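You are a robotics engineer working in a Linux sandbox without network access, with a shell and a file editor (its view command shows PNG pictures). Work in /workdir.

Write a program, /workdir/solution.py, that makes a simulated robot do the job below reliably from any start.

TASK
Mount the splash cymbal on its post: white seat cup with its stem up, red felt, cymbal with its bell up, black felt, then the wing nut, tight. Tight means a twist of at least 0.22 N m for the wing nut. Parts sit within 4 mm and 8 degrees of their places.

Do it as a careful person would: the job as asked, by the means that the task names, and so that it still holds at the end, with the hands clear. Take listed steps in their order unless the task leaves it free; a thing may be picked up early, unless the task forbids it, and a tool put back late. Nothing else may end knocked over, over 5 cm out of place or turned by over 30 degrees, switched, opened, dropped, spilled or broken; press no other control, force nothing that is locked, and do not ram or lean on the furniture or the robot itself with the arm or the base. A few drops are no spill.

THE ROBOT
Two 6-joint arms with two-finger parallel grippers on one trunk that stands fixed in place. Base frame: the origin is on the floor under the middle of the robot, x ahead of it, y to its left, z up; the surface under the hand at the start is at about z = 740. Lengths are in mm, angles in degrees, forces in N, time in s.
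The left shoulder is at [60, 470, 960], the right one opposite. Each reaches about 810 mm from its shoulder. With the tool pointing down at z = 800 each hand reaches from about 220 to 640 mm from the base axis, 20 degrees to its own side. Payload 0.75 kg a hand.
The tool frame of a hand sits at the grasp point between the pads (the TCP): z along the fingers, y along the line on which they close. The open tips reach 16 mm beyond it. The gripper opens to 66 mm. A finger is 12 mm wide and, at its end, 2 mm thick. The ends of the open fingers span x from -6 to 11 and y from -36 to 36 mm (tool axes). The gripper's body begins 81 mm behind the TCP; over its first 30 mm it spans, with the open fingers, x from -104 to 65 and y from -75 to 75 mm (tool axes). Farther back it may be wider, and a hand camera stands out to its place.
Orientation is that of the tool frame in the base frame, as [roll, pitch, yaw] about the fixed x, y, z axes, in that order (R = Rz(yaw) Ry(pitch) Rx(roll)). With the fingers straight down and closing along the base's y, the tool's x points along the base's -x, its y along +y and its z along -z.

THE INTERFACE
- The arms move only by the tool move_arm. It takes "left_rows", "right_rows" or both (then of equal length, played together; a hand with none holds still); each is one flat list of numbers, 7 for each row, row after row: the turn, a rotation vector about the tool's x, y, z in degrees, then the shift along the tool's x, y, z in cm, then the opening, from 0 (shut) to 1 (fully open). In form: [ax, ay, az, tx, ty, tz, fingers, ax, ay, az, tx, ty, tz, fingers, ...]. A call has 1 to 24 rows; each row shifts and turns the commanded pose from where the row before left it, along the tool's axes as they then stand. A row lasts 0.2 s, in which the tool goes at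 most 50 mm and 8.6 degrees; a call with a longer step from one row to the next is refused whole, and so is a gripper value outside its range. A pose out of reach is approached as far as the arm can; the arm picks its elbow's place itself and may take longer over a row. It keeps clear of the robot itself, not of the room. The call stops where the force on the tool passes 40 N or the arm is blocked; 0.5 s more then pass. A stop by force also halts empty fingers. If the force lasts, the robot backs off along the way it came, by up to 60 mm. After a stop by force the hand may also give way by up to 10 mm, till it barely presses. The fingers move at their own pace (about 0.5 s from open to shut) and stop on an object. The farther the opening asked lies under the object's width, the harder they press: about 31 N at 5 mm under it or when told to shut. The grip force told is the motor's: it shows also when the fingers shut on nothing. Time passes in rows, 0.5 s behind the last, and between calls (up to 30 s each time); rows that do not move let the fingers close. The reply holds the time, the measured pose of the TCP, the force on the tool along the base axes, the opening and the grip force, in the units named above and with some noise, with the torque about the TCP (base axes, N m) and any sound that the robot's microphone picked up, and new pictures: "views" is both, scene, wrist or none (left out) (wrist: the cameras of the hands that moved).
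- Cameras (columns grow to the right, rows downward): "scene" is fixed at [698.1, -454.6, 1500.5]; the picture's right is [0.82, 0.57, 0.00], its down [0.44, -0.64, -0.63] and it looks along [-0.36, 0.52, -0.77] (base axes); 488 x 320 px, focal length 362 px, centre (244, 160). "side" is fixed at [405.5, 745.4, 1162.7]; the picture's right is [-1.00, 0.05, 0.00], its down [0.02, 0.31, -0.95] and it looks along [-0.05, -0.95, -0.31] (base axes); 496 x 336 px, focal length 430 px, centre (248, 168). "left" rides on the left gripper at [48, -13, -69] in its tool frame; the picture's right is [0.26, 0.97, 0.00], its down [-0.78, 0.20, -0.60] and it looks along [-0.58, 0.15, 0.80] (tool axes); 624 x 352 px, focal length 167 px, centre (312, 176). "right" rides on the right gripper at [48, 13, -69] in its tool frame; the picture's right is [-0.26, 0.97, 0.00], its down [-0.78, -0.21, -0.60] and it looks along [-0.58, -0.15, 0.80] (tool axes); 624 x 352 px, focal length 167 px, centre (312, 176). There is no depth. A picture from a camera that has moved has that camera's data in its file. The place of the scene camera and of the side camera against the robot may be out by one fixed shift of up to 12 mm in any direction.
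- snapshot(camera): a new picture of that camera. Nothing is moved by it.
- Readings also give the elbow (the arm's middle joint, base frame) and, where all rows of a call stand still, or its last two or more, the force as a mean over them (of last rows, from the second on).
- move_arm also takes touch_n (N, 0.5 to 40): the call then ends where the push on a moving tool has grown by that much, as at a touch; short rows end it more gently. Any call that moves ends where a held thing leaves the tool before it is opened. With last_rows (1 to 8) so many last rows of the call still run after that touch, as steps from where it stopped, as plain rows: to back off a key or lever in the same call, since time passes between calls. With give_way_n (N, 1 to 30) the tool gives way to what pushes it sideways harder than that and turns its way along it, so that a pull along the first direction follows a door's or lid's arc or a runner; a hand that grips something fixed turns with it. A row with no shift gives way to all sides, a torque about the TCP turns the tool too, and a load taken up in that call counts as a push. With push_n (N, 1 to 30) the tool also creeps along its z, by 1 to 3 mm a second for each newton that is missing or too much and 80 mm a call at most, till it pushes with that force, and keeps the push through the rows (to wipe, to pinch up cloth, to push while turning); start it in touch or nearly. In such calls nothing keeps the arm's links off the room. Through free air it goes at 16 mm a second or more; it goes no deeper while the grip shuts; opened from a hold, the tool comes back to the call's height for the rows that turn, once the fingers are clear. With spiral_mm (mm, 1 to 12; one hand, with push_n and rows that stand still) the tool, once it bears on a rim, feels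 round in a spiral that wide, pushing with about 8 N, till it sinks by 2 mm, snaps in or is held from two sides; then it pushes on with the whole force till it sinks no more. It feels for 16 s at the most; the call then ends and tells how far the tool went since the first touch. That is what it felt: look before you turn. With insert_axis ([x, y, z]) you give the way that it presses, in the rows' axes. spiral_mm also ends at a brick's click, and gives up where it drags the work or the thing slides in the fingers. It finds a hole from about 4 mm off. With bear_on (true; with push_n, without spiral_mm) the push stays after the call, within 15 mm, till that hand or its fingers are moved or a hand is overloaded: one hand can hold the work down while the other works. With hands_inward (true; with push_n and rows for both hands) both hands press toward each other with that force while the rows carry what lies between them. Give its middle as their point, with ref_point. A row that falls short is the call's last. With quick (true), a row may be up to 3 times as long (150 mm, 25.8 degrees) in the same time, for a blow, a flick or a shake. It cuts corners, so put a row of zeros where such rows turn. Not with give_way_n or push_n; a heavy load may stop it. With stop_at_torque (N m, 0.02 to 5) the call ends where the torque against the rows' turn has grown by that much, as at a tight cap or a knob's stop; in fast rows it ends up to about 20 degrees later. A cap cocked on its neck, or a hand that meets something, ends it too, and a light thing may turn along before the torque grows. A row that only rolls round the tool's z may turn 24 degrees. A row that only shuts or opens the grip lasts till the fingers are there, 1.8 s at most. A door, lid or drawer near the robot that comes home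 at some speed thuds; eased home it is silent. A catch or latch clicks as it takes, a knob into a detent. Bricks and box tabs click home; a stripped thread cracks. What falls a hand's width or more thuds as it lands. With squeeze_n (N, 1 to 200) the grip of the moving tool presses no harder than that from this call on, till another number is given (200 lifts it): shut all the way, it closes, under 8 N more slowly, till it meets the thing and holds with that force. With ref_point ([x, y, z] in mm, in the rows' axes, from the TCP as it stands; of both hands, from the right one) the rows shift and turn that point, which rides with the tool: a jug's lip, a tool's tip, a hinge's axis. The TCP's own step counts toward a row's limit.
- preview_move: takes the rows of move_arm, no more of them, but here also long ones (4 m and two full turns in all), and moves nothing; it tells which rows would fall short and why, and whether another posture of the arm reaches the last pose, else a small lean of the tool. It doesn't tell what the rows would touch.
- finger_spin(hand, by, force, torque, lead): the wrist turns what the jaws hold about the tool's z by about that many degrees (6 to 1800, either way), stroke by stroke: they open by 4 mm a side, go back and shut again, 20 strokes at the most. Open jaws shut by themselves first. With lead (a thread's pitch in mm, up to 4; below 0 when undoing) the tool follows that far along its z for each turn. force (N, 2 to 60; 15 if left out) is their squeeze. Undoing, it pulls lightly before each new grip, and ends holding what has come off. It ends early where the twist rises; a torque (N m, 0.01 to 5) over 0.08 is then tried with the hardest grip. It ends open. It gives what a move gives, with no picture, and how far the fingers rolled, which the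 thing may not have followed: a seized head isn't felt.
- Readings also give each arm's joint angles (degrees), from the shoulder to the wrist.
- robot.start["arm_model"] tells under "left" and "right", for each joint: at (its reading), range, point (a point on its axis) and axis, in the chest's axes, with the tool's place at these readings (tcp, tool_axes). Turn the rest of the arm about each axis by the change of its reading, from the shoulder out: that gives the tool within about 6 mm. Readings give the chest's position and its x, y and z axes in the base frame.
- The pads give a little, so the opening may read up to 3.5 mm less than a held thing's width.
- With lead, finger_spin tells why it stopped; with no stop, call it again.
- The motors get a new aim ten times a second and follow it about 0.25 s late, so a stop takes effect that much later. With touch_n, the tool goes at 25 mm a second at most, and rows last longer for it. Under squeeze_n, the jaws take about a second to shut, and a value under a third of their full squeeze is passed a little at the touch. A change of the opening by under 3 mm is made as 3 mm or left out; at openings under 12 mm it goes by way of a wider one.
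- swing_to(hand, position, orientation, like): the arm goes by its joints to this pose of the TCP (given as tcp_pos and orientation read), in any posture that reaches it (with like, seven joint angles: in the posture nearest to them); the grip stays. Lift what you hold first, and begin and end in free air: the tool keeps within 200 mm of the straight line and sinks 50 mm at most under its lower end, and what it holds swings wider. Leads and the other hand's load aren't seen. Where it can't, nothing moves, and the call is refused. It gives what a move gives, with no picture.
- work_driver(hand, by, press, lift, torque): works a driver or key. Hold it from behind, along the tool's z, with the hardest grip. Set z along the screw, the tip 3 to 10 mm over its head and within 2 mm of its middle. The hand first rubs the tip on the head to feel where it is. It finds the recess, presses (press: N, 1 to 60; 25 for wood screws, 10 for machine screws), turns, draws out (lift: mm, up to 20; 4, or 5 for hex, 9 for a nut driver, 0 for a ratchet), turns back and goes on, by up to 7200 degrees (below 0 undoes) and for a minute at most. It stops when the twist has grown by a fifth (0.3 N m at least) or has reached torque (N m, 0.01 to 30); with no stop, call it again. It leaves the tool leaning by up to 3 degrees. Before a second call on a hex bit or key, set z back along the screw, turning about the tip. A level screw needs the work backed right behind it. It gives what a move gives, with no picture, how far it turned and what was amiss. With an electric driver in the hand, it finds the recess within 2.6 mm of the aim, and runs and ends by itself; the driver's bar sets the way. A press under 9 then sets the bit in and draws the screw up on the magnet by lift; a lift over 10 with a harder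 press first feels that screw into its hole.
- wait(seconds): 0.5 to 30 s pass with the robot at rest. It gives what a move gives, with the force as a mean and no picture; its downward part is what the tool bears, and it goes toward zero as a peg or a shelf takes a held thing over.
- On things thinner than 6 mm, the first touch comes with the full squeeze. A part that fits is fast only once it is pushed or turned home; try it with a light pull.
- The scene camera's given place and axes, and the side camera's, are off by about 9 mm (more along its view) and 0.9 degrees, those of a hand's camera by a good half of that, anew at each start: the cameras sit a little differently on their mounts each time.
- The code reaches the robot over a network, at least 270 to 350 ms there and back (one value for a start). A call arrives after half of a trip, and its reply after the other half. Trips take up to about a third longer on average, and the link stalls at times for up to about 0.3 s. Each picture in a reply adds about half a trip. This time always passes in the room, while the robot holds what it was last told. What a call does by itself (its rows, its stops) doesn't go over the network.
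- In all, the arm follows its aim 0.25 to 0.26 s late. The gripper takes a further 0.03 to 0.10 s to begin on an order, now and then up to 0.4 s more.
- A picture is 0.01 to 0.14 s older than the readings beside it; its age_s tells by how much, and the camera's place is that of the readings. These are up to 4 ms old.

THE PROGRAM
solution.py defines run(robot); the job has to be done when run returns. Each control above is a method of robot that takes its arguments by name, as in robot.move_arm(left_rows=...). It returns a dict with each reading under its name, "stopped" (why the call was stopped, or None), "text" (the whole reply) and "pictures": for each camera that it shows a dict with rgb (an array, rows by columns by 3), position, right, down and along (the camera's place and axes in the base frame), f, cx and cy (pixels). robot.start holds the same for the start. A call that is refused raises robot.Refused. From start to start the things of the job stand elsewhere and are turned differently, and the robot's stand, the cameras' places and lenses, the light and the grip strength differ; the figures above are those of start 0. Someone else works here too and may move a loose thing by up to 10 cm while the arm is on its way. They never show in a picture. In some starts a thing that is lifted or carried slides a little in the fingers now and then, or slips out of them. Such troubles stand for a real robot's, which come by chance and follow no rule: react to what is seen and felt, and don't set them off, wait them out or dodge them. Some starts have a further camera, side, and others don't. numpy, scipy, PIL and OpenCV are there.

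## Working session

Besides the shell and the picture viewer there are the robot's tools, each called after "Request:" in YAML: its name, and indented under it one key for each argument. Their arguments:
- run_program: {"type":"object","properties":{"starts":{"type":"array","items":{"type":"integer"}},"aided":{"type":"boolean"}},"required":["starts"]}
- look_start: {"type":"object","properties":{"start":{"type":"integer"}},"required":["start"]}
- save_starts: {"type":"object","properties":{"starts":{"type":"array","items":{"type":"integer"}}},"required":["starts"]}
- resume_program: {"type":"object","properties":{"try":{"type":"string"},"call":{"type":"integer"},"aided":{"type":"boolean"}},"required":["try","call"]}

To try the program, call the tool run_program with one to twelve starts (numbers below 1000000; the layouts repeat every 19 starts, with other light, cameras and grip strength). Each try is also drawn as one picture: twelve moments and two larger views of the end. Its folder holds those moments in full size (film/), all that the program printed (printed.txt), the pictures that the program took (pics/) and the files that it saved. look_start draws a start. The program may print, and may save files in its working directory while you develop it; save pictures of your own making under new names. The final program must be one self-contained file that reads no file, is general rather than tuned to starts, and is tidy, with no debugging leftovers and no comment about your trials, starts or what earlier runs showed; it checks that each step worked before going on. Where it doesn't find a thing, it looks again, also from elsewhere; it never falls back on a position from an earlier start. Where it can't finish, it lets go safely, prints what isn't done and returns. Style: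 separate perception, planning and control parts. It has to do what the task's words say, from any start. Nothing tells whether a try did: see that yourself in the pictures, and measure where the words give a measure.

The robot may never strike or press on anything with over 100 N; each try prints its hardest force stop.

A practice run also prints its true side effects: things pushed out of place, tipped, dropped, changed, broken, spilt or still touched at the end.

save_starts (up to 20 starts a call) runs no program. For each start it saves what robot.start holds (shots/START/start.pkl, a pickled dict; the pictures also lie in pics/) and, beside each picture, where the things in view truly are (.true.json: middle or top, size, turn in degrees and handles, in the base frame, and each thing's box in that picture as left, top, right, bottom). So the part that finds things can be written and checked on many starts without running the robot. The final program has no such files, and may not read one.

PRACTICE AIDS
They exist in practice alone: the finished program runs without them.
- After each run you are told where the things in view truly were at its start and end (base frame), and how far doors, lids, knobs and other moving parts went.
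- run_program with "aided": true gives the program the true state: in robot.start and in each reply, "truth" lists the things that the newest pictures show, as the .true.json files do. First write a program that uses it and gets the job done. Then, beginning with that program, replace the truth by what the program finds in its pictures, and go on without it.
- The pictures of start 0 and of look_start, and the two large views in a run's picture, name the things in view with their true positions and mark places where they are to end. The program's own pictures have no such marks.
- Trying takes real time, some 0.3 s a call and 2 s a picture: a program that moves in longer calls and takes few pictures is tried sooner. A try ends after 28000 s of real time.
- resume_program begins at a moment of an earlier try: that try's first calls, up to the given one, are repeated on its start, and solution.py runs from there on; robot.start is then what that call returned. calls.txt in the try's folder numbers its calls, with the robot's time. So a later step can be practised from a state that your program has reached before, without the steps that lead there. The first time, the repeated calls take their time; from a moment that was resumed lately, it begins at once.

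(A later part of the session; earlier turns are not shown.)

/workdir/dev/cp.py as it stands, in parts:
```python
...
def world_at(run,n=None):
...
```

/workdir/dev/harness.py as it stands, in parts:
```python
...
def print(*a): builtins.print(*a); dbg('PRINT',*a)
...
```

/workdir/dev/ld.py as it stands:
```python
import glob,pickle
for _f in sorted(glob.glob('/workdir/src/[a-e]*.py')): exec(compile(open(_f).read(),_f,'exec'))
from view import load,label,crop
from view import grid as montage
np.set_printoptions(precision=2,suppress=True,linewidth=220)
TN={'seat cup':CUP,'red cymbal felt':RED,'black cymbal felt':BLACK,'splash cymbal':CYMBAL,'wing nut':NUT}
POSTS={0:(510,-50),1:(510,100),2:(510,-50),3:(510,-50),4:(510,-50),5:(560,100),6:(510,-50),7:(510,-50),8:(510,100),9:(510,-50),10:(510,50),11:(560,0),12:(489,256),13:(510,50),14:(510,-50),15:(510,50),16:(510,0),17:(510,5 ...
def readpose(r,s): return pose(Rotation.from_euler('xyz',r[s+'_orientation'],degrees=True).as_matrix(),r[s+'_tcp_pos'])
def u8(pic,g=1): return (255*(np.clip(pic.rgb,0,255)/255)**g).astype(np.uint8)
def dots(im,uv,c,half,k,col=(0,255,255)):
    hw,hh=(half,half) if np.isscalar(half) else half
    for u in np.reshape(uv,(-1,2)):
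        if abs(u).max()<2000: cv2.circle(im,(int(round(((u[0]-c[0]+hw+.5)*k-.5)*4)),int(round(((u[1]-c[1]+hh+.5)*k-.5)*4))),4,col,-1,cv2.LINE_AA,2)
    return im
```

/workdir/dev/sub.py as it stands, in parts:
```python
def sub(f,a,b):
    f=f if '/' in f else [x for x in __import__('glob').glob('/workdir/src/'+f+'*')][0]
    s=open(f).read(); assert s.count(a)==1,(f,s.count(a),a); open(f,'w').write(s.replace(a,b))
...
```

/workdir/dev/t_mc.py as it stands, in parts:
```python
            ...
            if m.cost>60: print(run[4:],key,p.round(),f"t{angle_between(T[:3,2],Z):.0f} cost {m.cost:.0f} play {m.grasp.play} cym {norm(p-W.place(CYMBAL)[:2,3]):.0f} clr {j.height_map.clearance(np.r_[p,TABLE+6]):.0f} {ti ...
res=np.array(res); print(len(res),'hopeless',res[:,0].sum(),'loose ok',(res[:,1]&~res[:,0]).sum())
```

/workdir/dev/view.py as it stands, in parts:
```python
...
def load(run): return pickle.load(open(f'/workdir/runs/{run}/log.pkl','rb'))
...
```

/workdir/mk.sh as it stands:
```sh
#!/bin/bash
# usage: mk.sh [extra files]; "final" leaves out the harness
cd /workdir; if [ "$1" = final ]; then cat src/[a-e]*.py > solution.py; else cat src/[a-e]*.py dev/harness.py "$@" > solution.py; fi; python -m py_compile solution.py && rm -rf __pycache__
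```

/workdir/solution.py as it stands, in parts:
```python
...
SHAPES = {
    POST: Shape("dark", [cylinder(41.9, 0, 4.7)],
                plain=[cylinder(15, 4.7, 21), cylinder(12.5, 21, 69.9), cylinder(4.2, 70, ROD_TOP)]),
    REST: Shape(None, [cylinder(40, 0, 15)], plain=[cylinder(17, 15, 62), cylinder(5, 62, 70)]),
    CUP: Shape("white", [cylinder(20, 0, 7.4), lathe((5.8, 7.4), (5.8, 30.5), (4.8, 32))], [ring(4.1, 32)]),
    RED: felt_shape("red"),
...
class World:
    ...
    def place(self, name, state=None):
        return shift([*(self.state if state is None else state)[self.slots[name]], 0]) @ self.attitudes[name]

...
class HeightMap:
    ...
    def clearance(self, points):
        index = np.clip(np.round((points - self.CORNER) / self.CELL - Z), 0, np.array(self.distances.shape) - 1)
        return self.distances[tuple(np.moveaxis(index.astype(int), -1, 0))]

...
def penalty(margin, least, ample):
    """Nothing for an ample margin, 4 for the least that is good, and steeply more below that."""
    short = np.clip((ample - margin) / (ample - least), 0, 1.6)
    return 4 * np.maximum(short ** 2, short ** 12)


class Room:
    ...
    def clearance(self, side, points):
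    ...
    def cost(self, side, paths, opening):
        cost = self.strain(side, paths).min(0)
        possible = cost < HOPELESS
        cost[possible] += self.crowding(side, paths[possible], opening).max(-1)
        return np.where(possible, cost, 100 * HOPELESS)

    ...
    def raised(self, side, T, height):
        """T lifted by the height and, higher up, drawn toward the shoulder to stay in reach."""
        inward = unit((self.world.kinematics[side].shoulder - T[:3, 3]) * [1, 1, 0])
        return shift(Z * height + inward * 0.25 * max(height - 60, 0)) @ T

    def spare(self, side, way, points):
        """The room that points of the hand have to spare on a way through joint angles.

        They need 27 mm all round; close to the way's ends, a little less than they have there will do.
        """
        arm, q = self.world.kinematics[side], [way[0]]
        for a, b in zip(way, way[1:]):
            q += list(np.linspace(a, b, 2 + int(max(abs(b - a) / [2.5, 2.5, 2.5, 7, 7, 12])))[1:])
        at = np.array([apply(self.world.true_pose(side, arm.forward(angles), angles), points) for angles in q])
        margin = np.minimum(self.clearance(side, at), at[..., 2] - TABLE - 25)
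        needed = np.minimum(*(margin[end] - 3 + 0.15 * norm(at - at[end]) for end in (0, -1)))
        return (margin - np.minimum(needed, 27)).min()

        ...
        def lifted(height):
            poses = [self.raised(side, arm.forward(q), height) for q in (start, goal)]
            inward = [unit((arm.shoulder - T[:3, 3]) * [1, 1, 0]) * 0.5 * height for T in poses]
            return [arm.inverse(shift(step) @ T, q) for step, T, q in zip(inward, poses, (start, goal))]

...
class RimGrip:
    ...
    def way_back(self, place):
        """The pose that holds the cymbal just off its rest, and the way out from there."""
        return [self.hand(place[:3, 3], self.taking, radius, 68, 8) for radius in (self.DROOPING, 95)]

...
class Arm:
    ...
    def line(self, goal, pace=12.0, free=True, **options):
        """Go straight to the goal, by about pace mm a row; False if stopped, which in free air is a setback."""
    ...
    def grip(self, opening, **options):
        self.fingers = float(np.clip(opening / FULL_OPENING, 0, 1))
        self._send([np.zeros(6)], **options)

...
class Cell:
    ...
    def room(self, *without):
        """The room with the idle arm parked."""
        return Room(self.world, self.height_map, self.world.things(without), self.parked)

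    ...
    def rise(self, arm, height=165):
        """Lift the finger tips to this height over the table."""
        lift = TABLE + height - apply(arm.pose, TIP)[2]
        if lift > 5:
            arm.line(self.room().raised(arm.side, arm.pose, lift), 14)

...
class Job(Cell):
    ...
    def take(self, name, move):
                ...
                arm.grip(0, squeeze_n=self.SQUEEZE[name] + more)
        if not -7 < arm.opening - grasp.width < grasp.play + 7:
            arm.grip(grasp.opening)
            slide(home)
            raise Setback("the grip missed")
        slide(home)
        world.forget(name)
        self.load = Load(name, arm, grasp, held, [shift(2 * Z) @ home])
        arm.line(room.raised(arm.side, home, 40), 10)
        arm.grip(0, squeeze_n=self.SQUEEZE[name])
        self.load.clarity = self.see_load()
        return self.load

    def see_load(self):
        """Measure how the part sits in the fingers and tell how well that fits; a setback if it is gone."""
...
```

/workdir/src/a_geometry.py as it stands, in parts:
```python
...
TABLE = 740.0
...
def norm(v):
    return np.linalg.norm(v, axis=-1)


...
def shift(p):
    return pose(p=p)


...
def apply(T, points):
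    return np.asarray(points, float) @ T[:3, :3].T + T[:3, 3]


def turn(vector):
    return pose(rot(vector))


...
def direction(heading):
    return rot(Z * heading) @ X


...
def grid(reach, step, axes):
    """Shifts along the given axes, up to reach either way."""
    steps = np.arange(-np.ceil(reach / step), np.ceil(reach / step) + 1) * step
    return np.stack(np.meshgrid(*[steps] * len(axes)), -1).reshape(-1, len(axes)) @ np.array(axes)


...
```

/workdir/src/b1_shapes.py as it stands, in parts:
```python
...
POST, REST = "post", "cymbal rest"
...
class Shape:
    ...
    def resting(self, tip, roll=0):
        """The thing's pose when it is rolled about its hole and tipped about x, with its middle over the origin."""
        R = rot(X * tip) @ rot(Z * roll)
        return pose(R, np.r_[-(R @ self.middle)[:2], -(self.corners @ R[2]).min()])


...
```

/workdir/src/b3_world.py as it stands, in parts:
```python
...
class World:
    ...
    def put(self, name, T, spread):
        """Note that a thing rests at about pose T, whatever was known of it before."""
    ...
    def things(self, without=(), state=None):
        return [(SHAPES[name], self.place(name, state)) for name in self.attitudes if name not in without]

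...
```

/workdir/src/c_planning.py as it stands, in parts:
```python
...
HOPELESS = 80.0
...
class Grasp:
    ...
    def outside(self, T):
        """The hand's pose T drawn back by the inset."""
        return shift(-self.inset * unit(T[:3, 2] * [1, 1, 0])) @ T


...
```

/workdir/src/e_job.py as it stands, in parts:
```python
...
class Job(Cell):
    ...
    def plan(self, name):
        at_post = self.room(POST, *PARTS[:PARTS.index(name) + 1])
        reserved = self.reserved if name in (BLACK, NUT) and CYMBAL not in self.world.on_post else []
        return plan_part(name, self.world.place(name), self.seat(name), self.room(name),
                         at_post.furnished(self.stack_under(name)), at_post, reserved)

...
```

View /workdir/v/a.png

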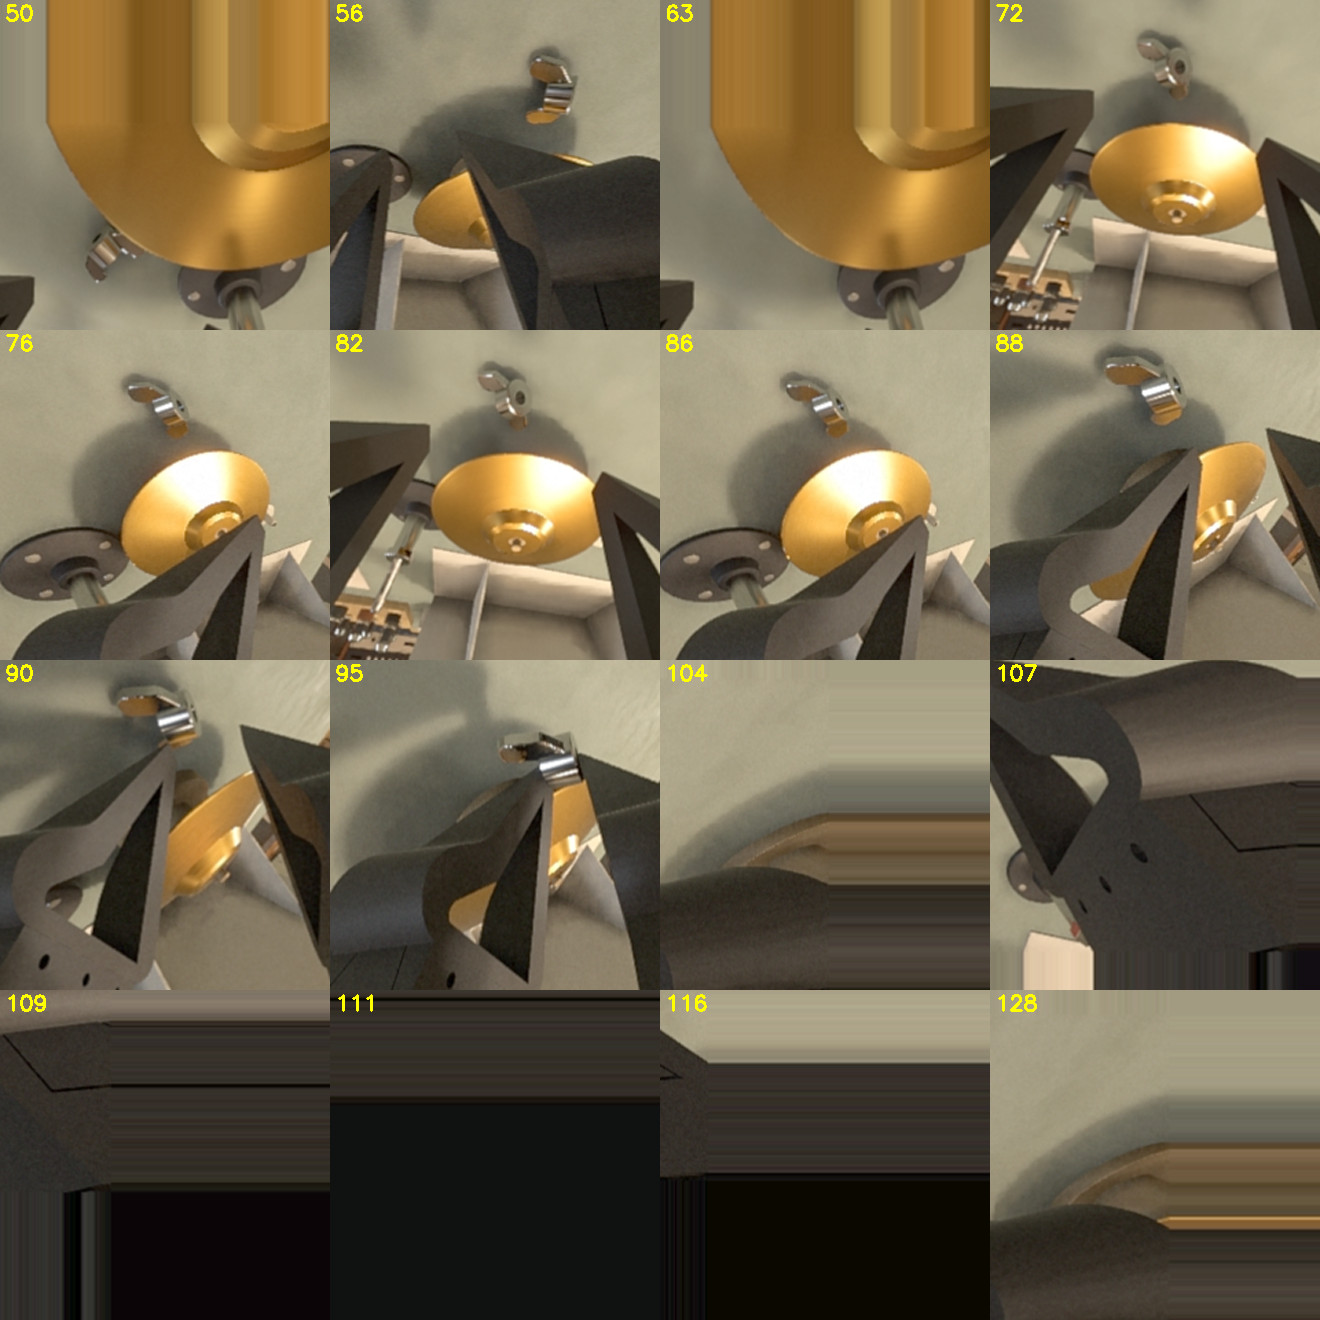

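```bash
cd /workdir && grep -n "def grid" -A8 src/a_geometry.py && cat dev/sub.py && python - <<'E'
import sys; sys.path.insert(0,'dev')
from sub import *
sub('c','''    def spare(self, side, way, points):''','''    def sidestep(self, side, T, opening, middle, radius):
        """T moved along the table to where the hand and its load (middle, radius) have room to rise."""
        steps = grid(50, 5, (X, Y))
        poses = np.array([shift(step) @ T for step in steps])
        costs = self.cost(side, poses[:, None], opening) + penalty(self.clearance(side, middle + steps) - radius, 3, 12)
        return poses[np.argmin(costs + norm(steps) / 10)]

    def spare(self, side, way, points):''')
sub('e','''        arm.line(room.raised(arm.side, home, 40), 10)
        arm.grip(0, squeeze_n=self.SQUEEZE[name])
        self.load.clarity = self.see_load()
        return self.load
''','''        self.draw_out(self.load)
        arm.line(room.raised(arm.side, self.load.way_back[0], 38), 10)
        arm.grip(0, squeeze_n=self.SQUEEZE[name])
        self.load.clarity = self.see_load()
        return self.load

    def draw_out(self, load):
        """Bring a part that lies partly under the cymbal out from there, so that it can be lifted."""
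        world, arm, shape = self.world, load.arm, SHAPES[load.name]
        if CYMBAL in world.attitudes:
            middle = apply(load.pose, shape.middle)
            away = middle - world.place(CYMBAL)[:3, 3]
            if away[2] < 0 and norm(away[:2]) < SHAPES[CYMBAL].radius + shape.radius + 7:
                load.way_back = [self.room().sidestep(arm.side, load.way_back[0], arm.opening, middle, shape.radius)]
                arm.line(load.way_back[0], 4, free=False)
''')
E
./mk.sh final; awk 'length>120' solution.py; python -c "import ast;ast.parse(open('solution.py').read())"; cat dev/t_un.py | head -50
```

```text
105:def grid(reach, step, axes):
106-    """Shifts along the given axes, up to reach either way."""
107-    steps = np.arange(-np.ceil(reach / step), np.ceil(reach / step) + 1) * step
108-    return np.stack(np.meshgrid(*[steps] * len(axes)), -1).reshape(-1, len(axes)) @ np.array(axes)
109-
110-
111-def ring(radius, z=0.0, count=48):
112-    angles = np.arange(count) * 2 * np.pi / count
113-    return np.c_[radius * np.cos(angles), radius * np.sin(angles), np.full(count, float(z))]
def sub(f,a,b):
    f=f if '/' in f else [x for x in __import__('glob').glob('/workdir/src/'+f+'*')][0]
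    s=open(f).read(); assert s.count(a)==1,(f,s.count(a),a); open(f,'w').write(s.replace(a,b))
def between(f,a,b,new):
    f=f if '/' in f else [x for x in __import__('glob').glob('/workdir/src/'+f+'*')][0]
    s=open(f).read(); assert s.count(a)==1,(f,s.count(a),a); i=s.index(a); j=len(s) if b is None else s.index(b,i+1); open(f,'w').write(s[:i]+new+s[j:])
from cp import *
import time
for run,n in (('065_start111',None),('068_start118',None),('068_start126',None)):
    L=load(run); ns=sorted(L['check']); L,j=world_at(run,ns[0]); W=j.world; c=W.place(CYMBAL)[:3,3]; print(run,c)
    for name in (CUP,):
        for r in (62,77,95):
            out=[]
            for a in range(0,360,30):
                p=c+r*direction(a)
                if min(norm(p[:2]-T[:2,3])-s.radius for s,T in W.things([name,CYMBAL,REST]))<22: out.append('  -  '); continue
                W.put(name,shift([*p[:2],TABLE]),3); m=j.plan(name); out.append(f"{min(m.cost,999):3.0f}{'R' if m.grasp.inset else 'L' if m.grasp.play else ' '}{m.grasp.side[0]}")
            print(name,r,*out)
```

```bash
cd /workdir/dev && export OMP_NUM_THREADS=1 && cat cp.py | head -30 && cat > t_side.py <<'E'
from cp import *
import time
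run='068_start118'
L=load(run); ns=sorted(L['check']); L,j=world_at(run,ns[0]); W=j.world; c=W.place(CYMBAL)[:3,3]; print(run,c,W.place(POST)[:3,3])
for name,r,lie in ((NUT,88,(90,0)),(NUT,100,(90,0)),(RED,98,(0,0)),(CUP,80,(0,0))):
    for a in (150,200,250):
        p=c+r*direction(a)
        if min(norm(p[:2]-T[:2,3])-s.radius for s,T in W.things([name,CYMBAL,REST]))<26: continue
        old=W.place(name)
        W.put(name,shift([*p[:2],TABLE])@turn(Z*a)@SHAPES[name].resting(*lie),3); m=j.plan(name); g=m.grasp
        if m.cost<HOPELESS:
            T=m.start@g.hand; home=g.outside(T); mid=W.middle(name)+(home-T)[:3,3]
            t=time.time(); S=j.room(name).sidestep(g.side,shift(2*Z)@home,g.width,mid,SHAPES[name].radius); s=(S-home)[:3,3]
            print(name,r,a,round(m.cost),g.inset,'step',s.round(),'dist',norm((mid-c)[:2]).round(),'->',norm((mid+s-c)[:2]).round(),round(time.time()-t,2),flush=True)
        else: print(name,r,a,'hopeless')
        W.put(name,old,3)
E
timeout 200 python t_side.py
```

```text
from ld import *
def world_at(run,n=None):
    L=load(run); n=n or max(L['check']); c=pickle.loads(L['check'][n])
    W=World({s:Kinematics(L['model'][s],np.array([0,0,960])) for s in SIDES}); vars(W).update(c['world'])
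    H=HeightMap(); H.heights=c['heights'].astype(float); H.carve([],[])
    parked={}
    for side, mirror in zip(SIDES, (1, -1)):
        T = pose(hand_axes(0), np.multiply(Cell.PARKING, [1, mirror, 1])); parked[side] = min(W.kinematics[side].postures(T), key=lambda q: abs(q[3]))
    j=Job.__new__(Job); j.world,j.height_map,j.parked,j.reserved,j.load=W,H,parked,[],None
    return L,j
068_start118 [449.83  48.21 784.  ] [509.57 -52.57 740.  ]
wing nut 88 150 18 0.0 step [-20.  10.   2.] dist 88.0 -> 110.0 0.04
wing nut 88 200 17 0.0 step [-20. -10.   2.] dist 88.0 -> 110.0 0.04
wing nut 88 250 18 0.0 step [  0. -25.   2.] dist 88.0 -> 112.0 0.05
wing nut 100 150 15 0.0 step [-10.   5.   2.] dist 100.0 -> 111.0 0.05
wing nut 100 200 15 0.0 step [-10.  -5.   2.] dist 100.0 -> 111.0 0.05
wing nut 100 250 15 0.0 step [ -5. -10.   2.] dist 100.0 -> 111.0 0.04
red felt 98 150 4 0.0 step [-5.  5.  2.] dist 98.0 -> 105.0 0.05
red felt 98 200 3 0.0 step [-5. -5.  2.] dist 98.0 -> 104.0 0.04
seat cup 80 150 10 0.0 step [ 5. 45.  2.] dist 80.0 -> 107.0 0.04
seat cup 80 200 9 0.0 step [-25. -10.   2.] dist 80.0 -> 107.0 0.04
```

Request:
run_program:
  starts: [213,206,220,221,222,223,224,225,226,227,228,229]

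```text
start 213: the program ran to its end; ended at 1104 s after 502 calls; force stops 0; side effects: none; picture: runs/079_start213/film.png
truly, at the start (base frame, mm): seat cup middle [487.0, 168.0, 756.0], turned 114.0 degrees; red cymbal felt middle [587.0, -141.0, 746.0], turned 157.0 degrees; splash cymbal middle [450.0, 50.0, 794.0], turned -75.0 degrees; black cymbal felt middle [391.0, -307.0, 746.0], turned -177.0 degrees; wing nut middle [417.0, -55.0, 750.0], turned 54.0 degrees; cymbal rest middle [450.0, 50.0, 775.0], turned -75.0 degrees
truly, at the end (base frame, mm): seat cup middle [510.0, -50.0, 826.0], turned 157.0 degrees; red cymbal felt middle [509.0, -50.0, 824.0], turned 141.0 degrees; splash cymbal middle [510.0, -50.0, 822.0], turned -72.0 degrees; black cymbal felt middle [511.0, -49.0, 838.0], turned -41.0 degrees; wing nut middle [510.0, -50.0, 856.0], turned 161.0 degrees; brass base plate middle [450.0, -465.0, 761.0], turned -90.0 degrees; plate rest middle [450.0, -465.0, 747.0], turned -90.0 degrees; white spacer middle [430.0, -605.0, 747.0], turned -90.0 degrees; pickup cover middle [555.0, -465.0, 748.0], turned -93.0 degrees
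wing nut: stopped in row 5 (right hand): the held thing left the tool; the commanded pose is now the measured one; trying again

start 206: the program ran to its end; ended at 1256 s after 597 calls; force stops 1, the hardest at 44 N; side effects: none; picture: runs/079_start206/film.png
truly, at the start (base frame, mm): seat cup middle [363.0, 118.0, 756.0], turned 12.0 degrees; red cymbal felt middle [320.0, -216.0, 746.0], turned -152.0 degrees; splash cymbal middle [486.0, 177.0, 794.0], turned -91.0 degrees; black cymbal felt middle [371.0, -32.0, 746.0], turned 61.0 degrees; wing nut middle [497.0, -147.0, 750.0], turned 86.0 degrees; cymbal rest middle [486.0, 177.0, 775.0], turned -91.0 degrees; brass base plate middle [450.0, -415.0, 761.0], turned -90.0 degrees; pickup cover middle [555.0, -415.0, 748.0], turned -93.0 degrees
truly, at the end (base frame, mm): seat cup middle [509.0, 0.0, 826.0], turned 133.0 degrees; red cymbal felt middle [509.0, 1.0, 824.0], turned 98.0 degrees; splash cymbal middle [508.0, 0.0, 822.0], turned -88.0 degrees; black cymbal felt middle [509.0, 1.0, 838.0], turned 17.0 degrees; wing nut middle [510.0, 0.0, 857.0], turned 130.0 degrees; brass base plate middle [450.0, -415.0, 761.0], turned -90.0 degrees; white spacer middle [430.0, -555.0, 747.0], turned -90.0 degrees; pickup cover middle [555.0, -415.0, 748.0], turned -93.0 degrees
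seat cup: stopped (left hand): the held thing left the tool; the commanded pose is now the measured one; trying again
seat cup: no way to take it is seen; trying again
seat cup: it is no longer where it was; trying again

start 220: the program ran to its end; ended at 1419 s after 614 calls; force stops 0; side effects: none; picture: runs/079_start220/film.png
truly, at the start (base frame, mm): seat cup middle [425.0, -221.0, 756.0], turned 179.0 degrees; red cymbal felt middle [416.0, -61.0, 746.0], turned -175.0 degrees; splash cymbal middle [538.0, 202.0, 794.0], turned -84.0 degrees; black cymbal felt middle [429.0, -151.0, 746.0], turned -163.0 degrees; wing nut middle [494.0, 73.0, 750.0], turned -152.0 degrees; cymbal rest middle [538.0, 202.0, 775.0], turned -84.0 degrees; brass base plate middle [500.0, -415.0, 761.0], turned -90.0 degrees
truly, at the end (base frame, mm): seat cup middle [560.0, -1.0, 826.0], turned -83.0 degrees; red cymbal felt middle [561.0, 0.0, 824.0], turned -140.0 degrees; splash cymbal middle [561.0, 0.0, 822.0], turned -85.0 degrees; black cymbal felt middle [561.0, 0.0, 837.0], turned -117.0 degrees; wing nut middle [560.0, 0.0, 856.0], turned 129.0 degrees; brass base plate middle [500.0, -415.0, 761.0], turned -90.0 degrees; pickup cover middle [605.0, -415.0, 748.0], turned -93.0 degrees

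start 221: the program ran to its end; ended at 1020 s after 467 calls; force stops 0; side effects: none; picture: runs/079_start221/film.png
truly, at the start (base frame, mm): seat cup middle [477.0, 91.0, 756.0], turned -12.0 degrees; red cymbal felt middle [575.0, 138.0, 746.0], turned -35.0 degrees; splash cymbal middle [352.0, 319.0, 794.0], turned -8.0 degrees; black cymbal felt middle [384.0, 3.0, 746.0], turned -98.0 degrees; wing nut middle [554.0, 238.0, 750.0], turned 116.0 degrees; amplifier leaflet middle [443.0, 542.0, 873.0], turned 135.0 degrees; cymbal rest middle [352.0, 319.0, 775.0], turned -8.0 degrees
truly, at the end (base frame, mm): seat cup middle [466.0, 255.0, 826.0], turned -3.0 degrees; red cymbal felt middle [466.0, 255.0, 824.0], turned 14.0 degrees; splash cymbal middle [466.0, 254.0, 822.0], turned -27.0 degrees; black cymbal felt middle [466.0, 255.0, 838.0], turned -158.0 degrees; wing nut middle [467.0, 255.0, 856.0], turned -68.0 degrees; amplifier leaflet middle [443.0, 542.0, 873.0], turned 135.0 degrees; cymbal rest middle [352.0, 319.0, 775.0], turned -8.0 degrees

start 222: the program ran to its end; ended at 1083 s after 497 calls; force stops 0; side effects: none; picture: runs/079_start222/film.png
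truly, at the start (base frame, mm): seat cup middle [377.0, -6.0, 756.0], turned 104.0 degrees; red cymbal felt middle [506.0, -121.0, 746.0], turned 159.0 degrees; splash cymbal middle [427.0, 150.0, 794.0], turned -115.0 degrees; black cymbal felt middle [412.0, -193.0, 746.0], turned 36.0 degrees; wing nut middle [426.0, -77.0, 750.0], turned 175.0 degrees; cymbal rest middle [427.0, 150.0, 775.0], turned -115.0 degrees; brass base plate middle [450.0, -365.0, 761.0], turned -90.0 degrees
truly, at the end (base frame, mm): seat cup middle [510.0, 50.0, 826.0], turned 65.0 degrees; red cymbal felt middle [509.0, 50.0, 824.0], turned 127.0 degrees; splash cymbal middle [509.0, 50.0, 822.0], turned -125.0 degrees; black cymbal felt middle [510.0, 51.0, 838.0], turned 178.0 degrees; wing nut middle [510.0, 50.0, 856.0], turned -107.0 degrees; white spacer middle [430.0, -505.0, 747.0], turned -90.0 degrees; brass base plate middle [450.0, -365.0, 761.0], turned -90.0 degrees; pickup cover middle [555.0, -365.0, 748.0], turned -93.0 degrees
red felt: it is no longer where it was; trying again

start 223: the program ran to its end; ended at 1015 s after 458 calls; force stops 0; side effects: none; picture: runs/079_start223/film.png
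truly, at the start (base frame, mm): seat cup middle [547.0, -144.0, 756.0], turned -152.0 degrees; red cymbal felt middle [535.0, 81.0, 746.0], turned -132.0 degrees; splash cymbal middle [421.0, 124.0, 794.0], turned -88.0 degrees; black cymbal felt middle [415.0, -120.0, 746.0], turned 125.0 degrees; wing nut middle [421.0, -209.0, 750.0], turned -53.0 degrees; cymbal rest middle [421.0, 124.0, 775.0], turned -88.0 degrees; brass base plate middle [450.0, -465.0, 761.0], turned -90.0 degrees
truly, at the end (base frame, mm): seat cup middle [511.0, -50.0, 826.0], turned 171.0 degrees; red cymbal felt middle [510.0, -50.0, 824.0], turned -7.0 degrees; splash cymbal middle [510.0, -51.0, 822.0], turned -83.0 degrees; black cymbal felt middle [511.0, -49.0, 838.0], turned 144.0 degrees; wing nut middle [510.0, -50.0, 857.0], turned 157.0 degrees; brass base plate middle [450.0, -465.0, 761.0], turned -90.0 degrees; white spacer middle [430.0, -605.0, 747.0], turned -90.0 degrees; pickup cover middle [555.0, -465.0, 748.0], turned -93.0 degrees

start 224: the program ran to its end; ended at 1041 s after 464 calls; force stops 0; side effects: none; picture: runs/079_start224/film.png
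truly, at the start (base frame, mm): seat cup middle [415.0, 145.0, 756.0], turned -88.0 degrees; red cymbal felt middle [431.0, 11.0, 746.0], turned 23.0 degrees; splash cymbal middle [469.0, 250.0, 794.0], turned -122.0 degrees; black cymbal felt middle [319.0, -160.0, 746.0], turned 13.0 degrees; wing nut middle [438.0, -69.0, 750.0], turned 33.0 degrees; cymbal rest middle [469.0, 250.0, 775.0], turned -122.0 degrees; amplifier leaflet middle [696.0, 270.0, 873.0], turned 90.0 degrees
truly, at the end (base frame, mm): seat cup middle [510.0, 50.0, 826.0], turned -124.0 degrees; red cymbal felt middle [509.0, 50.0, 824.0], turned 63.0 degrees; splash cymbal middle [510.0, 51.0, 822.0], turned -122.0 degrees; black cymbal felt middle [510.0, 49.0, 838.0], turned -60.0 degrees; wing nut middle [510.0, 50.0, 857.0], turned 103.0 degrees; white spacer middle [430.0, -505.0, 747.0], turned -90.0 degrees; brass base plate middle [450.0, -365.0, 761.0], turned -90.0 degrees; cymbal rest middle [469.0, 251.0, 775.0], turned -122.0 degrees; pickup cover middle [555.0, -365.0, 748.0], turned -93.0 degrees
red felt: it is no longer where it was; trying again

start 225: the program ran to its end; ended at 1016 s after 467 calls; force stops 0; side effects: none; picture: runs/079_start225/film.png
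truly, at the start (base frame, mm): seat cup middle [363.0, 117.0, 756.0], turned 12.0 degrees; red cymbal felt middle [320.0, -216.0, 746.0], turned -152.0 degrees; splash cymbal middle [486.0, 177.0, 794.0], turned -91.0 degrees; black cymbal felt middle [371.0, -32.0, 746.0], turned 61.0 degrees; wing nut middle [497.0, -147.0, 750.0], turned 86.0 degrees; cymbal rest middle [486.0, 177.0, 775.0], turned -91.0 degrees; brass base plate middle [450.0, -415.0, 761.0], turned -90.0 degrees
truly, at the end (base frame, mm): seat cup middle [510.0, -1.0, 826.0], turned -40.0 degrees; red cymbal felt middle [510.0, -1.0, 824.0], turned 97.0 degrees; splash cymbal middle [510.0, 0.0, 822.0], turned -83.0 degrees; black cymbal felt middle [510.0, -2.0, 838.0], turned 21.0 degrees; wing nut middle [510.0, 0.0, 857.0], turned 110.0 degrees; brass base plate middle [450.0, -415.0, 761.0], turned -90.0 degrees; white spacer middle [430.0, -555.0, 747.0], turned -90.0 degrees; pickup cover middle [555.0, -415.0, 748.0], turned -93.0 degrees

start 226: the program ran to its end; ended at 1395 s after 612 calls; force stops 0; side effects: none; picture: runs/079_start226/film.png
truly, at the start (base frame, mm): seat cup middle [542.0, -27.0, 756.0], turned 106.0 degrees; red cymbal felt middle [414.0, -43.0, 746.0], turned -131.0 degrees; splash cymbal middle [468.0, 237.0, 794.0], turned -104.0 degrees; black cymbal felt middle [407.0, -183.0, 746.0], turned 85.0 degrees; wing nut middle [477.0, -62.0, 750.0], turned -106.0 degrees; cymbal rest middle [468.0, 237.0, 775.0], turned -104.0 degrees; amplifier leaflet middle [696.0, 270.0, 873.0], turned 90.0 degrees
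truly, at the end (base frame, mm): seat cup middle [510.0, 50.0, 826.0], turned 93.0 degrees; red cymbal felt middle [510.0, 50.0, 824.0], turned -121.0 degrees; splash cymbal middle [509.0, 51.0, 822.0], turned -99.0 degrees; black cymbal felt middle [510.0, 50.0, 838.0], turned 114.0 degrees; wing nut middle [510.0, 50.0, 856.0], turned 63.0 degrees; white spacer middle [430.0, -505.0, 747.0], turned -90.0 degrees; brass base plate middle [450.0, -365.0, 761.0], turned -90.0 degrees; cymbal rest middle [467.0, 237.0, 775.0], turned -104.0 degrees; pickup cover middle [555.0, -365.0, 748.0], turned -93.0 degrees
wing nut: stopped (right hand): the held thing left the tool; the commanded pose is now the measured one; trying again
wing nut: it is no longer where it was; trying again
wing nut: stopped in row 5 (left hand): the held thing left the tool; the commanded pose is now the measured one; trying again

start 227: the program ran to its end; ended at 984 s after 447 calls; force stops 0; side effects: none; picture: runs/079_start227/film.png
truly, at the start (base frame, mm): seat cup middle [503.0, 135.0, 756.0], turned -179.0 degrees; red cymbal felt middle [396.0, -167.0, 746.0], turned -135.0 degrees; splash cymbal middle [452.0, 277.0, 794.0], turned -75.0 degrees; black cymbal felt middle [538.0, -54.0, 746.0], turned -135.0 degrees; wing nut middle [444.0, -71.0, 750.0], turned -139.0 degrees; brass base plate middle [450.0, -365.0, 761.0], turned -90.0 degrees; cymbal rest middle [452.0, 277.0, 775.0], turned -75.0 degrees; pickup cover middle [555.0, -365.0, 748.0], turned -93.0 degrees
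truly, at the end (base frame, mm): seat cup middle [510.0, 49.0, 826.0], turned -98.0 degrees; red cymbal felt middle [510.0, 49.0, 824.0], turned 12.0 degrees; splash cymbal middle [511.0, 49.0, 822.0], turned -75.0 degrees; black cymbal felt middle [510.0, 49.0, 837.0], turned 178.0 degrees; wing nut middle [510.0, 50.0, 856.0], turned 99.0 degrees; white spacer middle [430.0, -505.0, 747.0], turned -90.0 degrees; brass base plate middle [450.0, -365.0, 761.0], turned -90.0 degrees; cymbal rest middle [450.0, 278.0, 775.0], turned -75.0 degrees; pickup cover middle [555.0, -365.0, 748.0], turned -93.0 degrees

start 228: the program ran to its end; ended at 1172 s after 527 calls; force stops 0; side effects: none; picture: runs/079_start228/film.png
truly, at the start (base frame, mm): seat cup middle [368.0, -63.0, 756.0], turned -102.0 degrees; red cymbal felt middle [554.0, -228.0, 746.0], turned -51.0 degrees; splash cymbal middle [466.0, 162.0, 794.0], turned -100.0 degrees; black cymbal felt middle [462.0, -162.0, 746.0], turned 18.0 degrees; wing nut middle [621.0, -116.0, 750.0], turned -157.0 degrees; cymbal rest middle [466.0, 162.0, 775.0], turned -100.0 degrees; amplifier leaflet middle [696.0, 170.0, 873.0], turned 90.0 degrees
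truly, at the end (base frame, mm): seat cup middle [510.0, -50.0, 826.0], turned -132.0 degrees; red cymbal felt middle [509.0, -50.0, 824.0], turned -65.0 degrees; splash cymbal middle [510.0, -50.0, 822.0], turned -143.0 degrees; black cymbal felt middle [509.0, -50.0, 837.0], turned -81.0 degrees; wing nut middle [510.0, -50.0, 856.0], turned 163.0 degrees; brass base plate middle [450.0, -465.0, 761.0], turned -90.0 degrees; white spacer middle [430.0, -605.0, 747.0], turned -90.0 degrees; pickup cover middle [555.0, -465.0, 748.0], turned -93.0 degrees
wing nut: it is no longer where it was; trying again

start 229: the program ran to its end; ended at 1007 s after 451 calls; force stops 0; side effects: none; picture: runs/079_start229/film.png
truly, at the start (base frame, mm): seat cup middle [379.0, 36.0, 756.0], turned 58.0 degrees; red cymbal felt middle [463.0, 203.0, 746.0], turned -74.0 degrees; splash cymbal middle [469.0, 321.0, 794.0], turned -111.0 degrees; black cymbal felt middle [352.0, -152.0, 746.0], turned -17.0 degrees; wing nut middle [506.0, -117.0, 750.0], turned -67.0 degrees; cymbal rest middle [469.0, 321.0, 775.0], turned -111.0 degrees; brass base plate middle [450.0, -315.0, 761.0], turned -90.0 degrees; amplifier leaflet middle [696.0, 320.0, 873.0], turned 90.0 degrees; pickup cover middle [555.0, -315.0, 748.0], turned -93.0 degrees; pickup leaflet middle [724.0, -230.0, 873.0], turned -90.0 degrees
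truly, at the end (base frame, mm): seat cup middle [510.0, 100.0, 826.0], turned 39.0 degrees; red cymbal felt middle [511.0, 99.0, 824.0], turned -169.0 degrees; splash cymbal middle [511.0, 100.0, 822.0], turned -112.0 degrees; black cymbal felt middle [510.0, 99.0, 837.0], turned -121.0 degrees; wing nut middle [510.0, 100.0, 856.0], turned 154.0 degrees; white spacer middle [430.0, -455.0, 747.0], turned -90.0 degrees; cymbal rest middle [468.0, 322.0, 775.0], turned -112.0 degrees; brass base plate middle [450.0, -315.0, 761.0], turned -90.0 degrees; pickup cover middle [555.0, -315.0, 748.0], turned -93.0 degrees
```

```bash
cd /workdir && cmp solution.py runs/079_start229/solution.py && echo same && cp solution.py dev/final_v3.py.txt && wc -l solution.py && awk 'length>120' solution.py | wc -l && grep -n -i -E "open\(|pickle|truth|debug|trial|start[0-9]|imwrite|print\(" solution.py; sed -n 1,40p solution.py; ls runs/079_start229/film; python - <<'E'
import cv2,glob,numpy as np
ims=[]
for s in range(220,230):
    f=sorted(glob.glob(f'/workdir/runs/079_start{s}/film/*.png'))[-1]
    im=cv2.resize(cv2.imread(f),(488,320)); cv2.putText(im,str(s),(5,22),0,0.8,(0,255,255),2); ims.append(im)
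ims+=[0*ims[0]]*2
cv2.imwrite('/workdir/v/ends.png',np.vstack([np.hstack(ims[i:i+3]) for i in range(0,12,3)]))
E
```

```text
same
2150 solution.py
0
1780:                print(f"{name}: {setback}; trying again")
2149:        print(f"Stopped: {problem}. Not done: {', '.join(job.unfinished())}.")
"""Mount a splash cymbal on its post: seat cup, red felt, cymbal, black felt, wing nut.

Parts of this file, in order: geometry, perception, planning, control, the job.
Lengths are in mm and angles in degrees; a pose is a 4 x 4 matrix.
"""
from collections import namedtuple
from contextlib import suppress
from copy import copy
from dataclasses import dataclass, replace
from functools import cached_property
from itertools import product

import cv2
import numpy as np
from scipy.ndimage import distance_transform_edt
from scipy.spatial import ConvexHull
from scipy.spatial.transform import Rotation

# ======================================================================================
# Geometry
# ======================================================================================

X, Y, Z = np.eye(3)
SIDES = ("left", "right")
TABLE = 740.0
FULL_OPENING = 66.0


def norm(v):
    return np.linalg.norm(v, axis=-1)


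def unit(v):
    v = np.asarray(v, float)
    return v / (norm(v)[..., None] + 1e-12)


def wrap(angle, period=360.0):
    return (angle + period / 2) % period - period / 2

00_0s.png
01_32s.png
02_55s.png
03_111s.png
04_158s.png
05_244s.png
06_307s.png
07_433s.png
08_599s.png
09_785s.png
10_873s.png
11_1007s.png
```

View /workdir/v/ends.png

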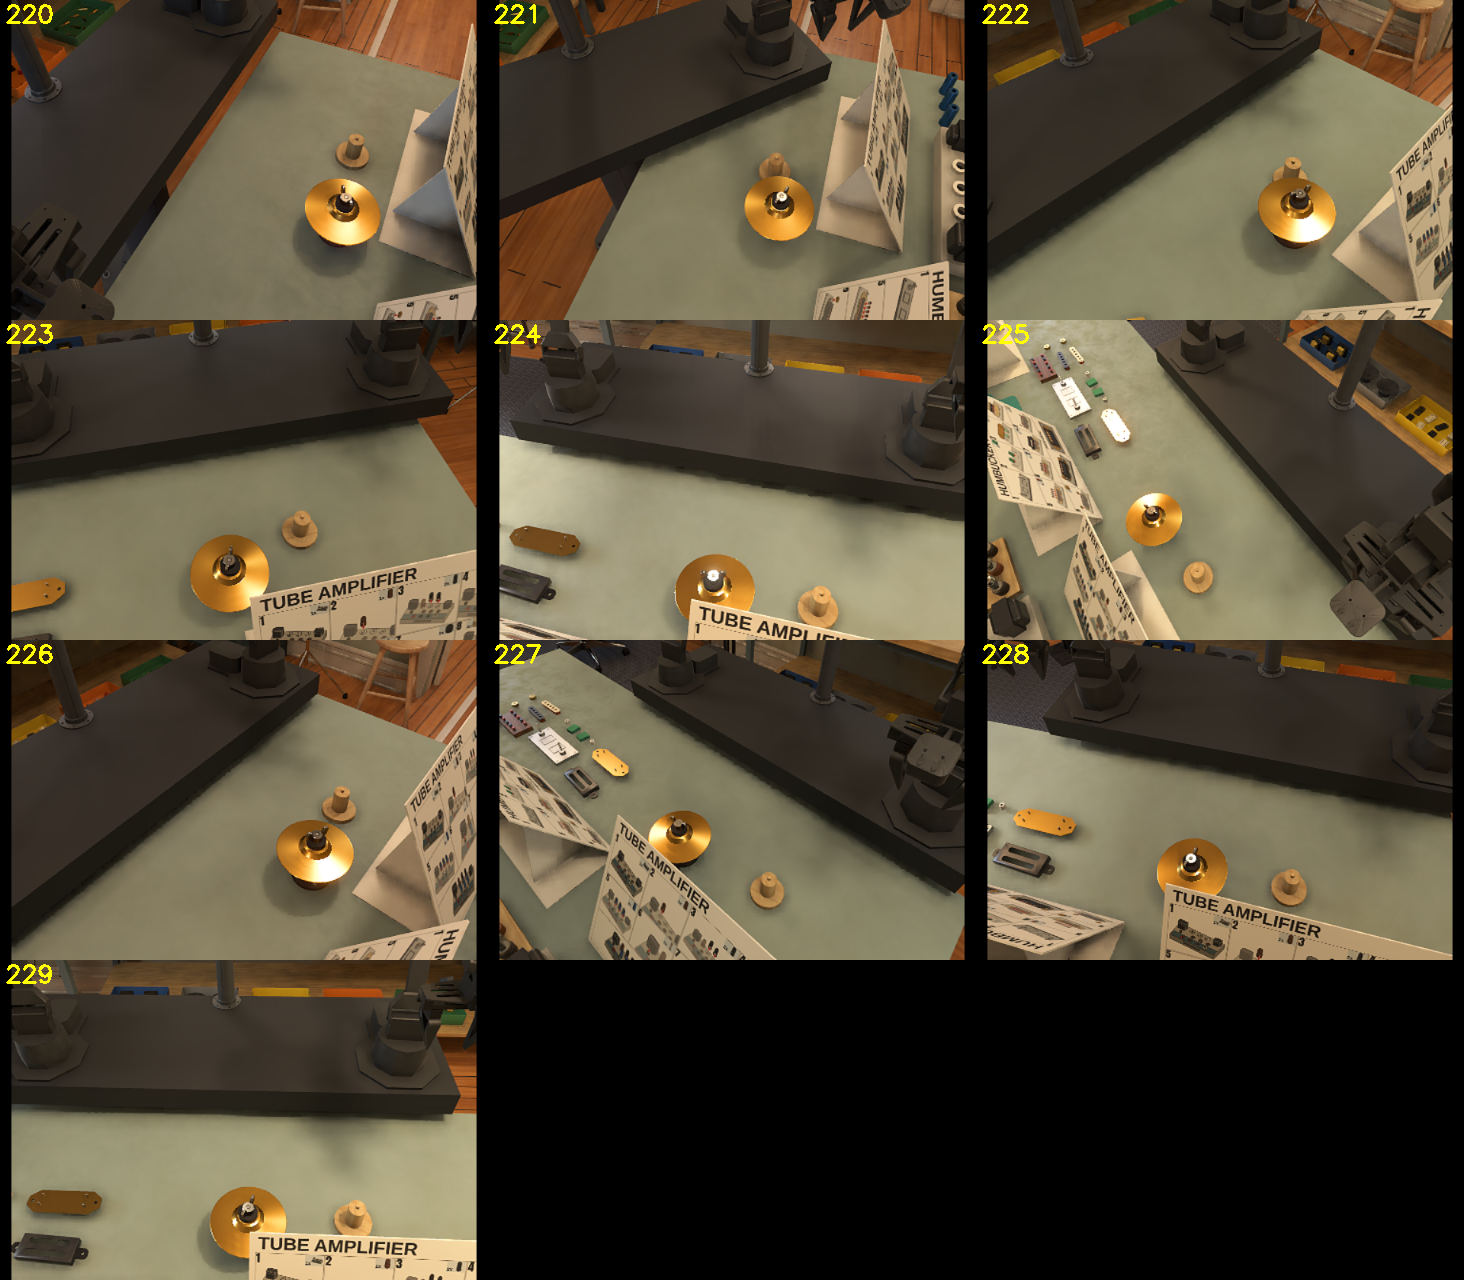

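View /workdir/runs/079_start226/film.png

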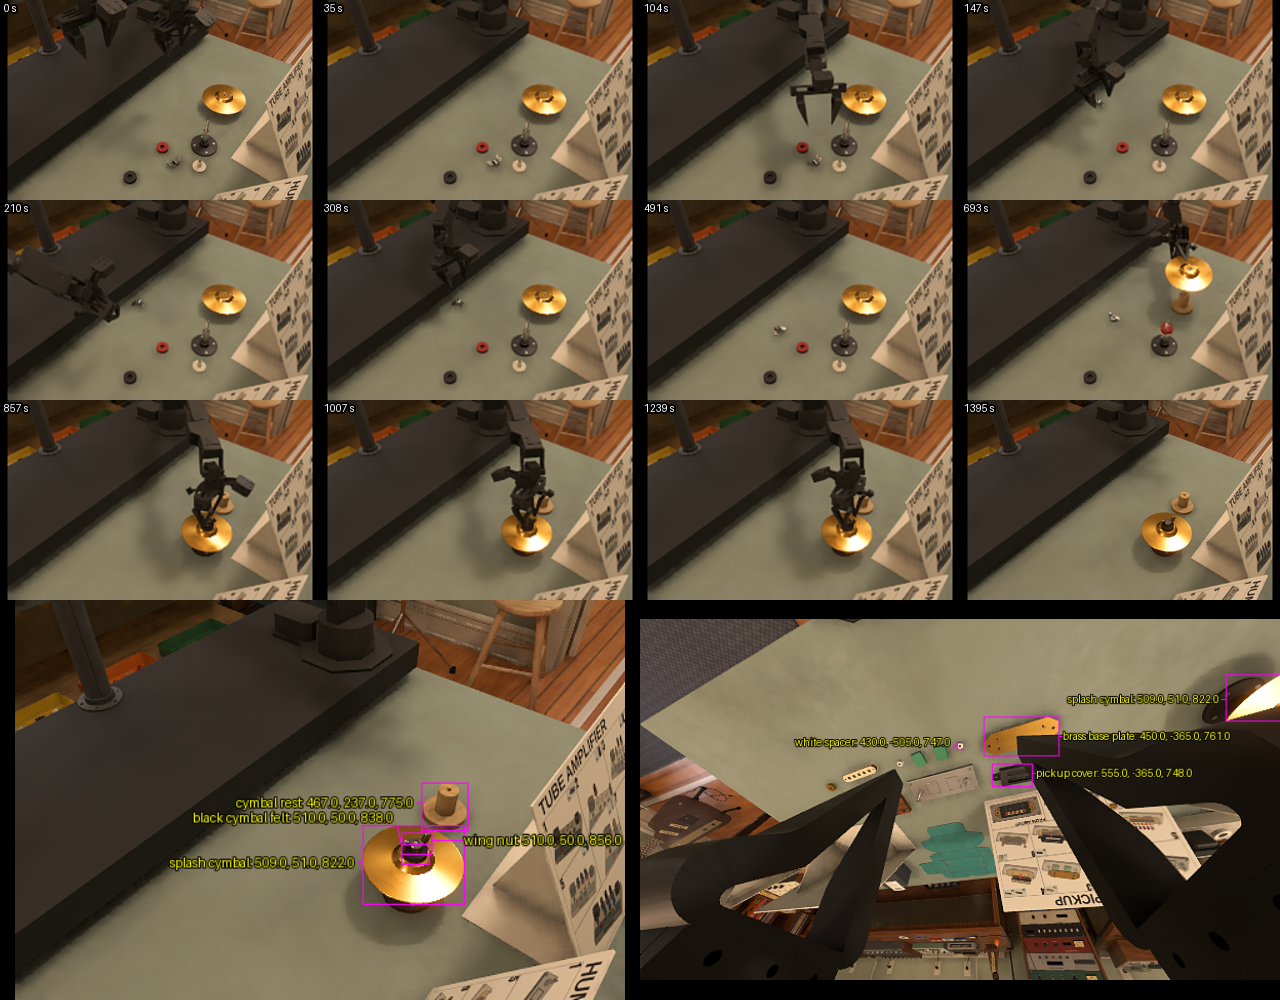

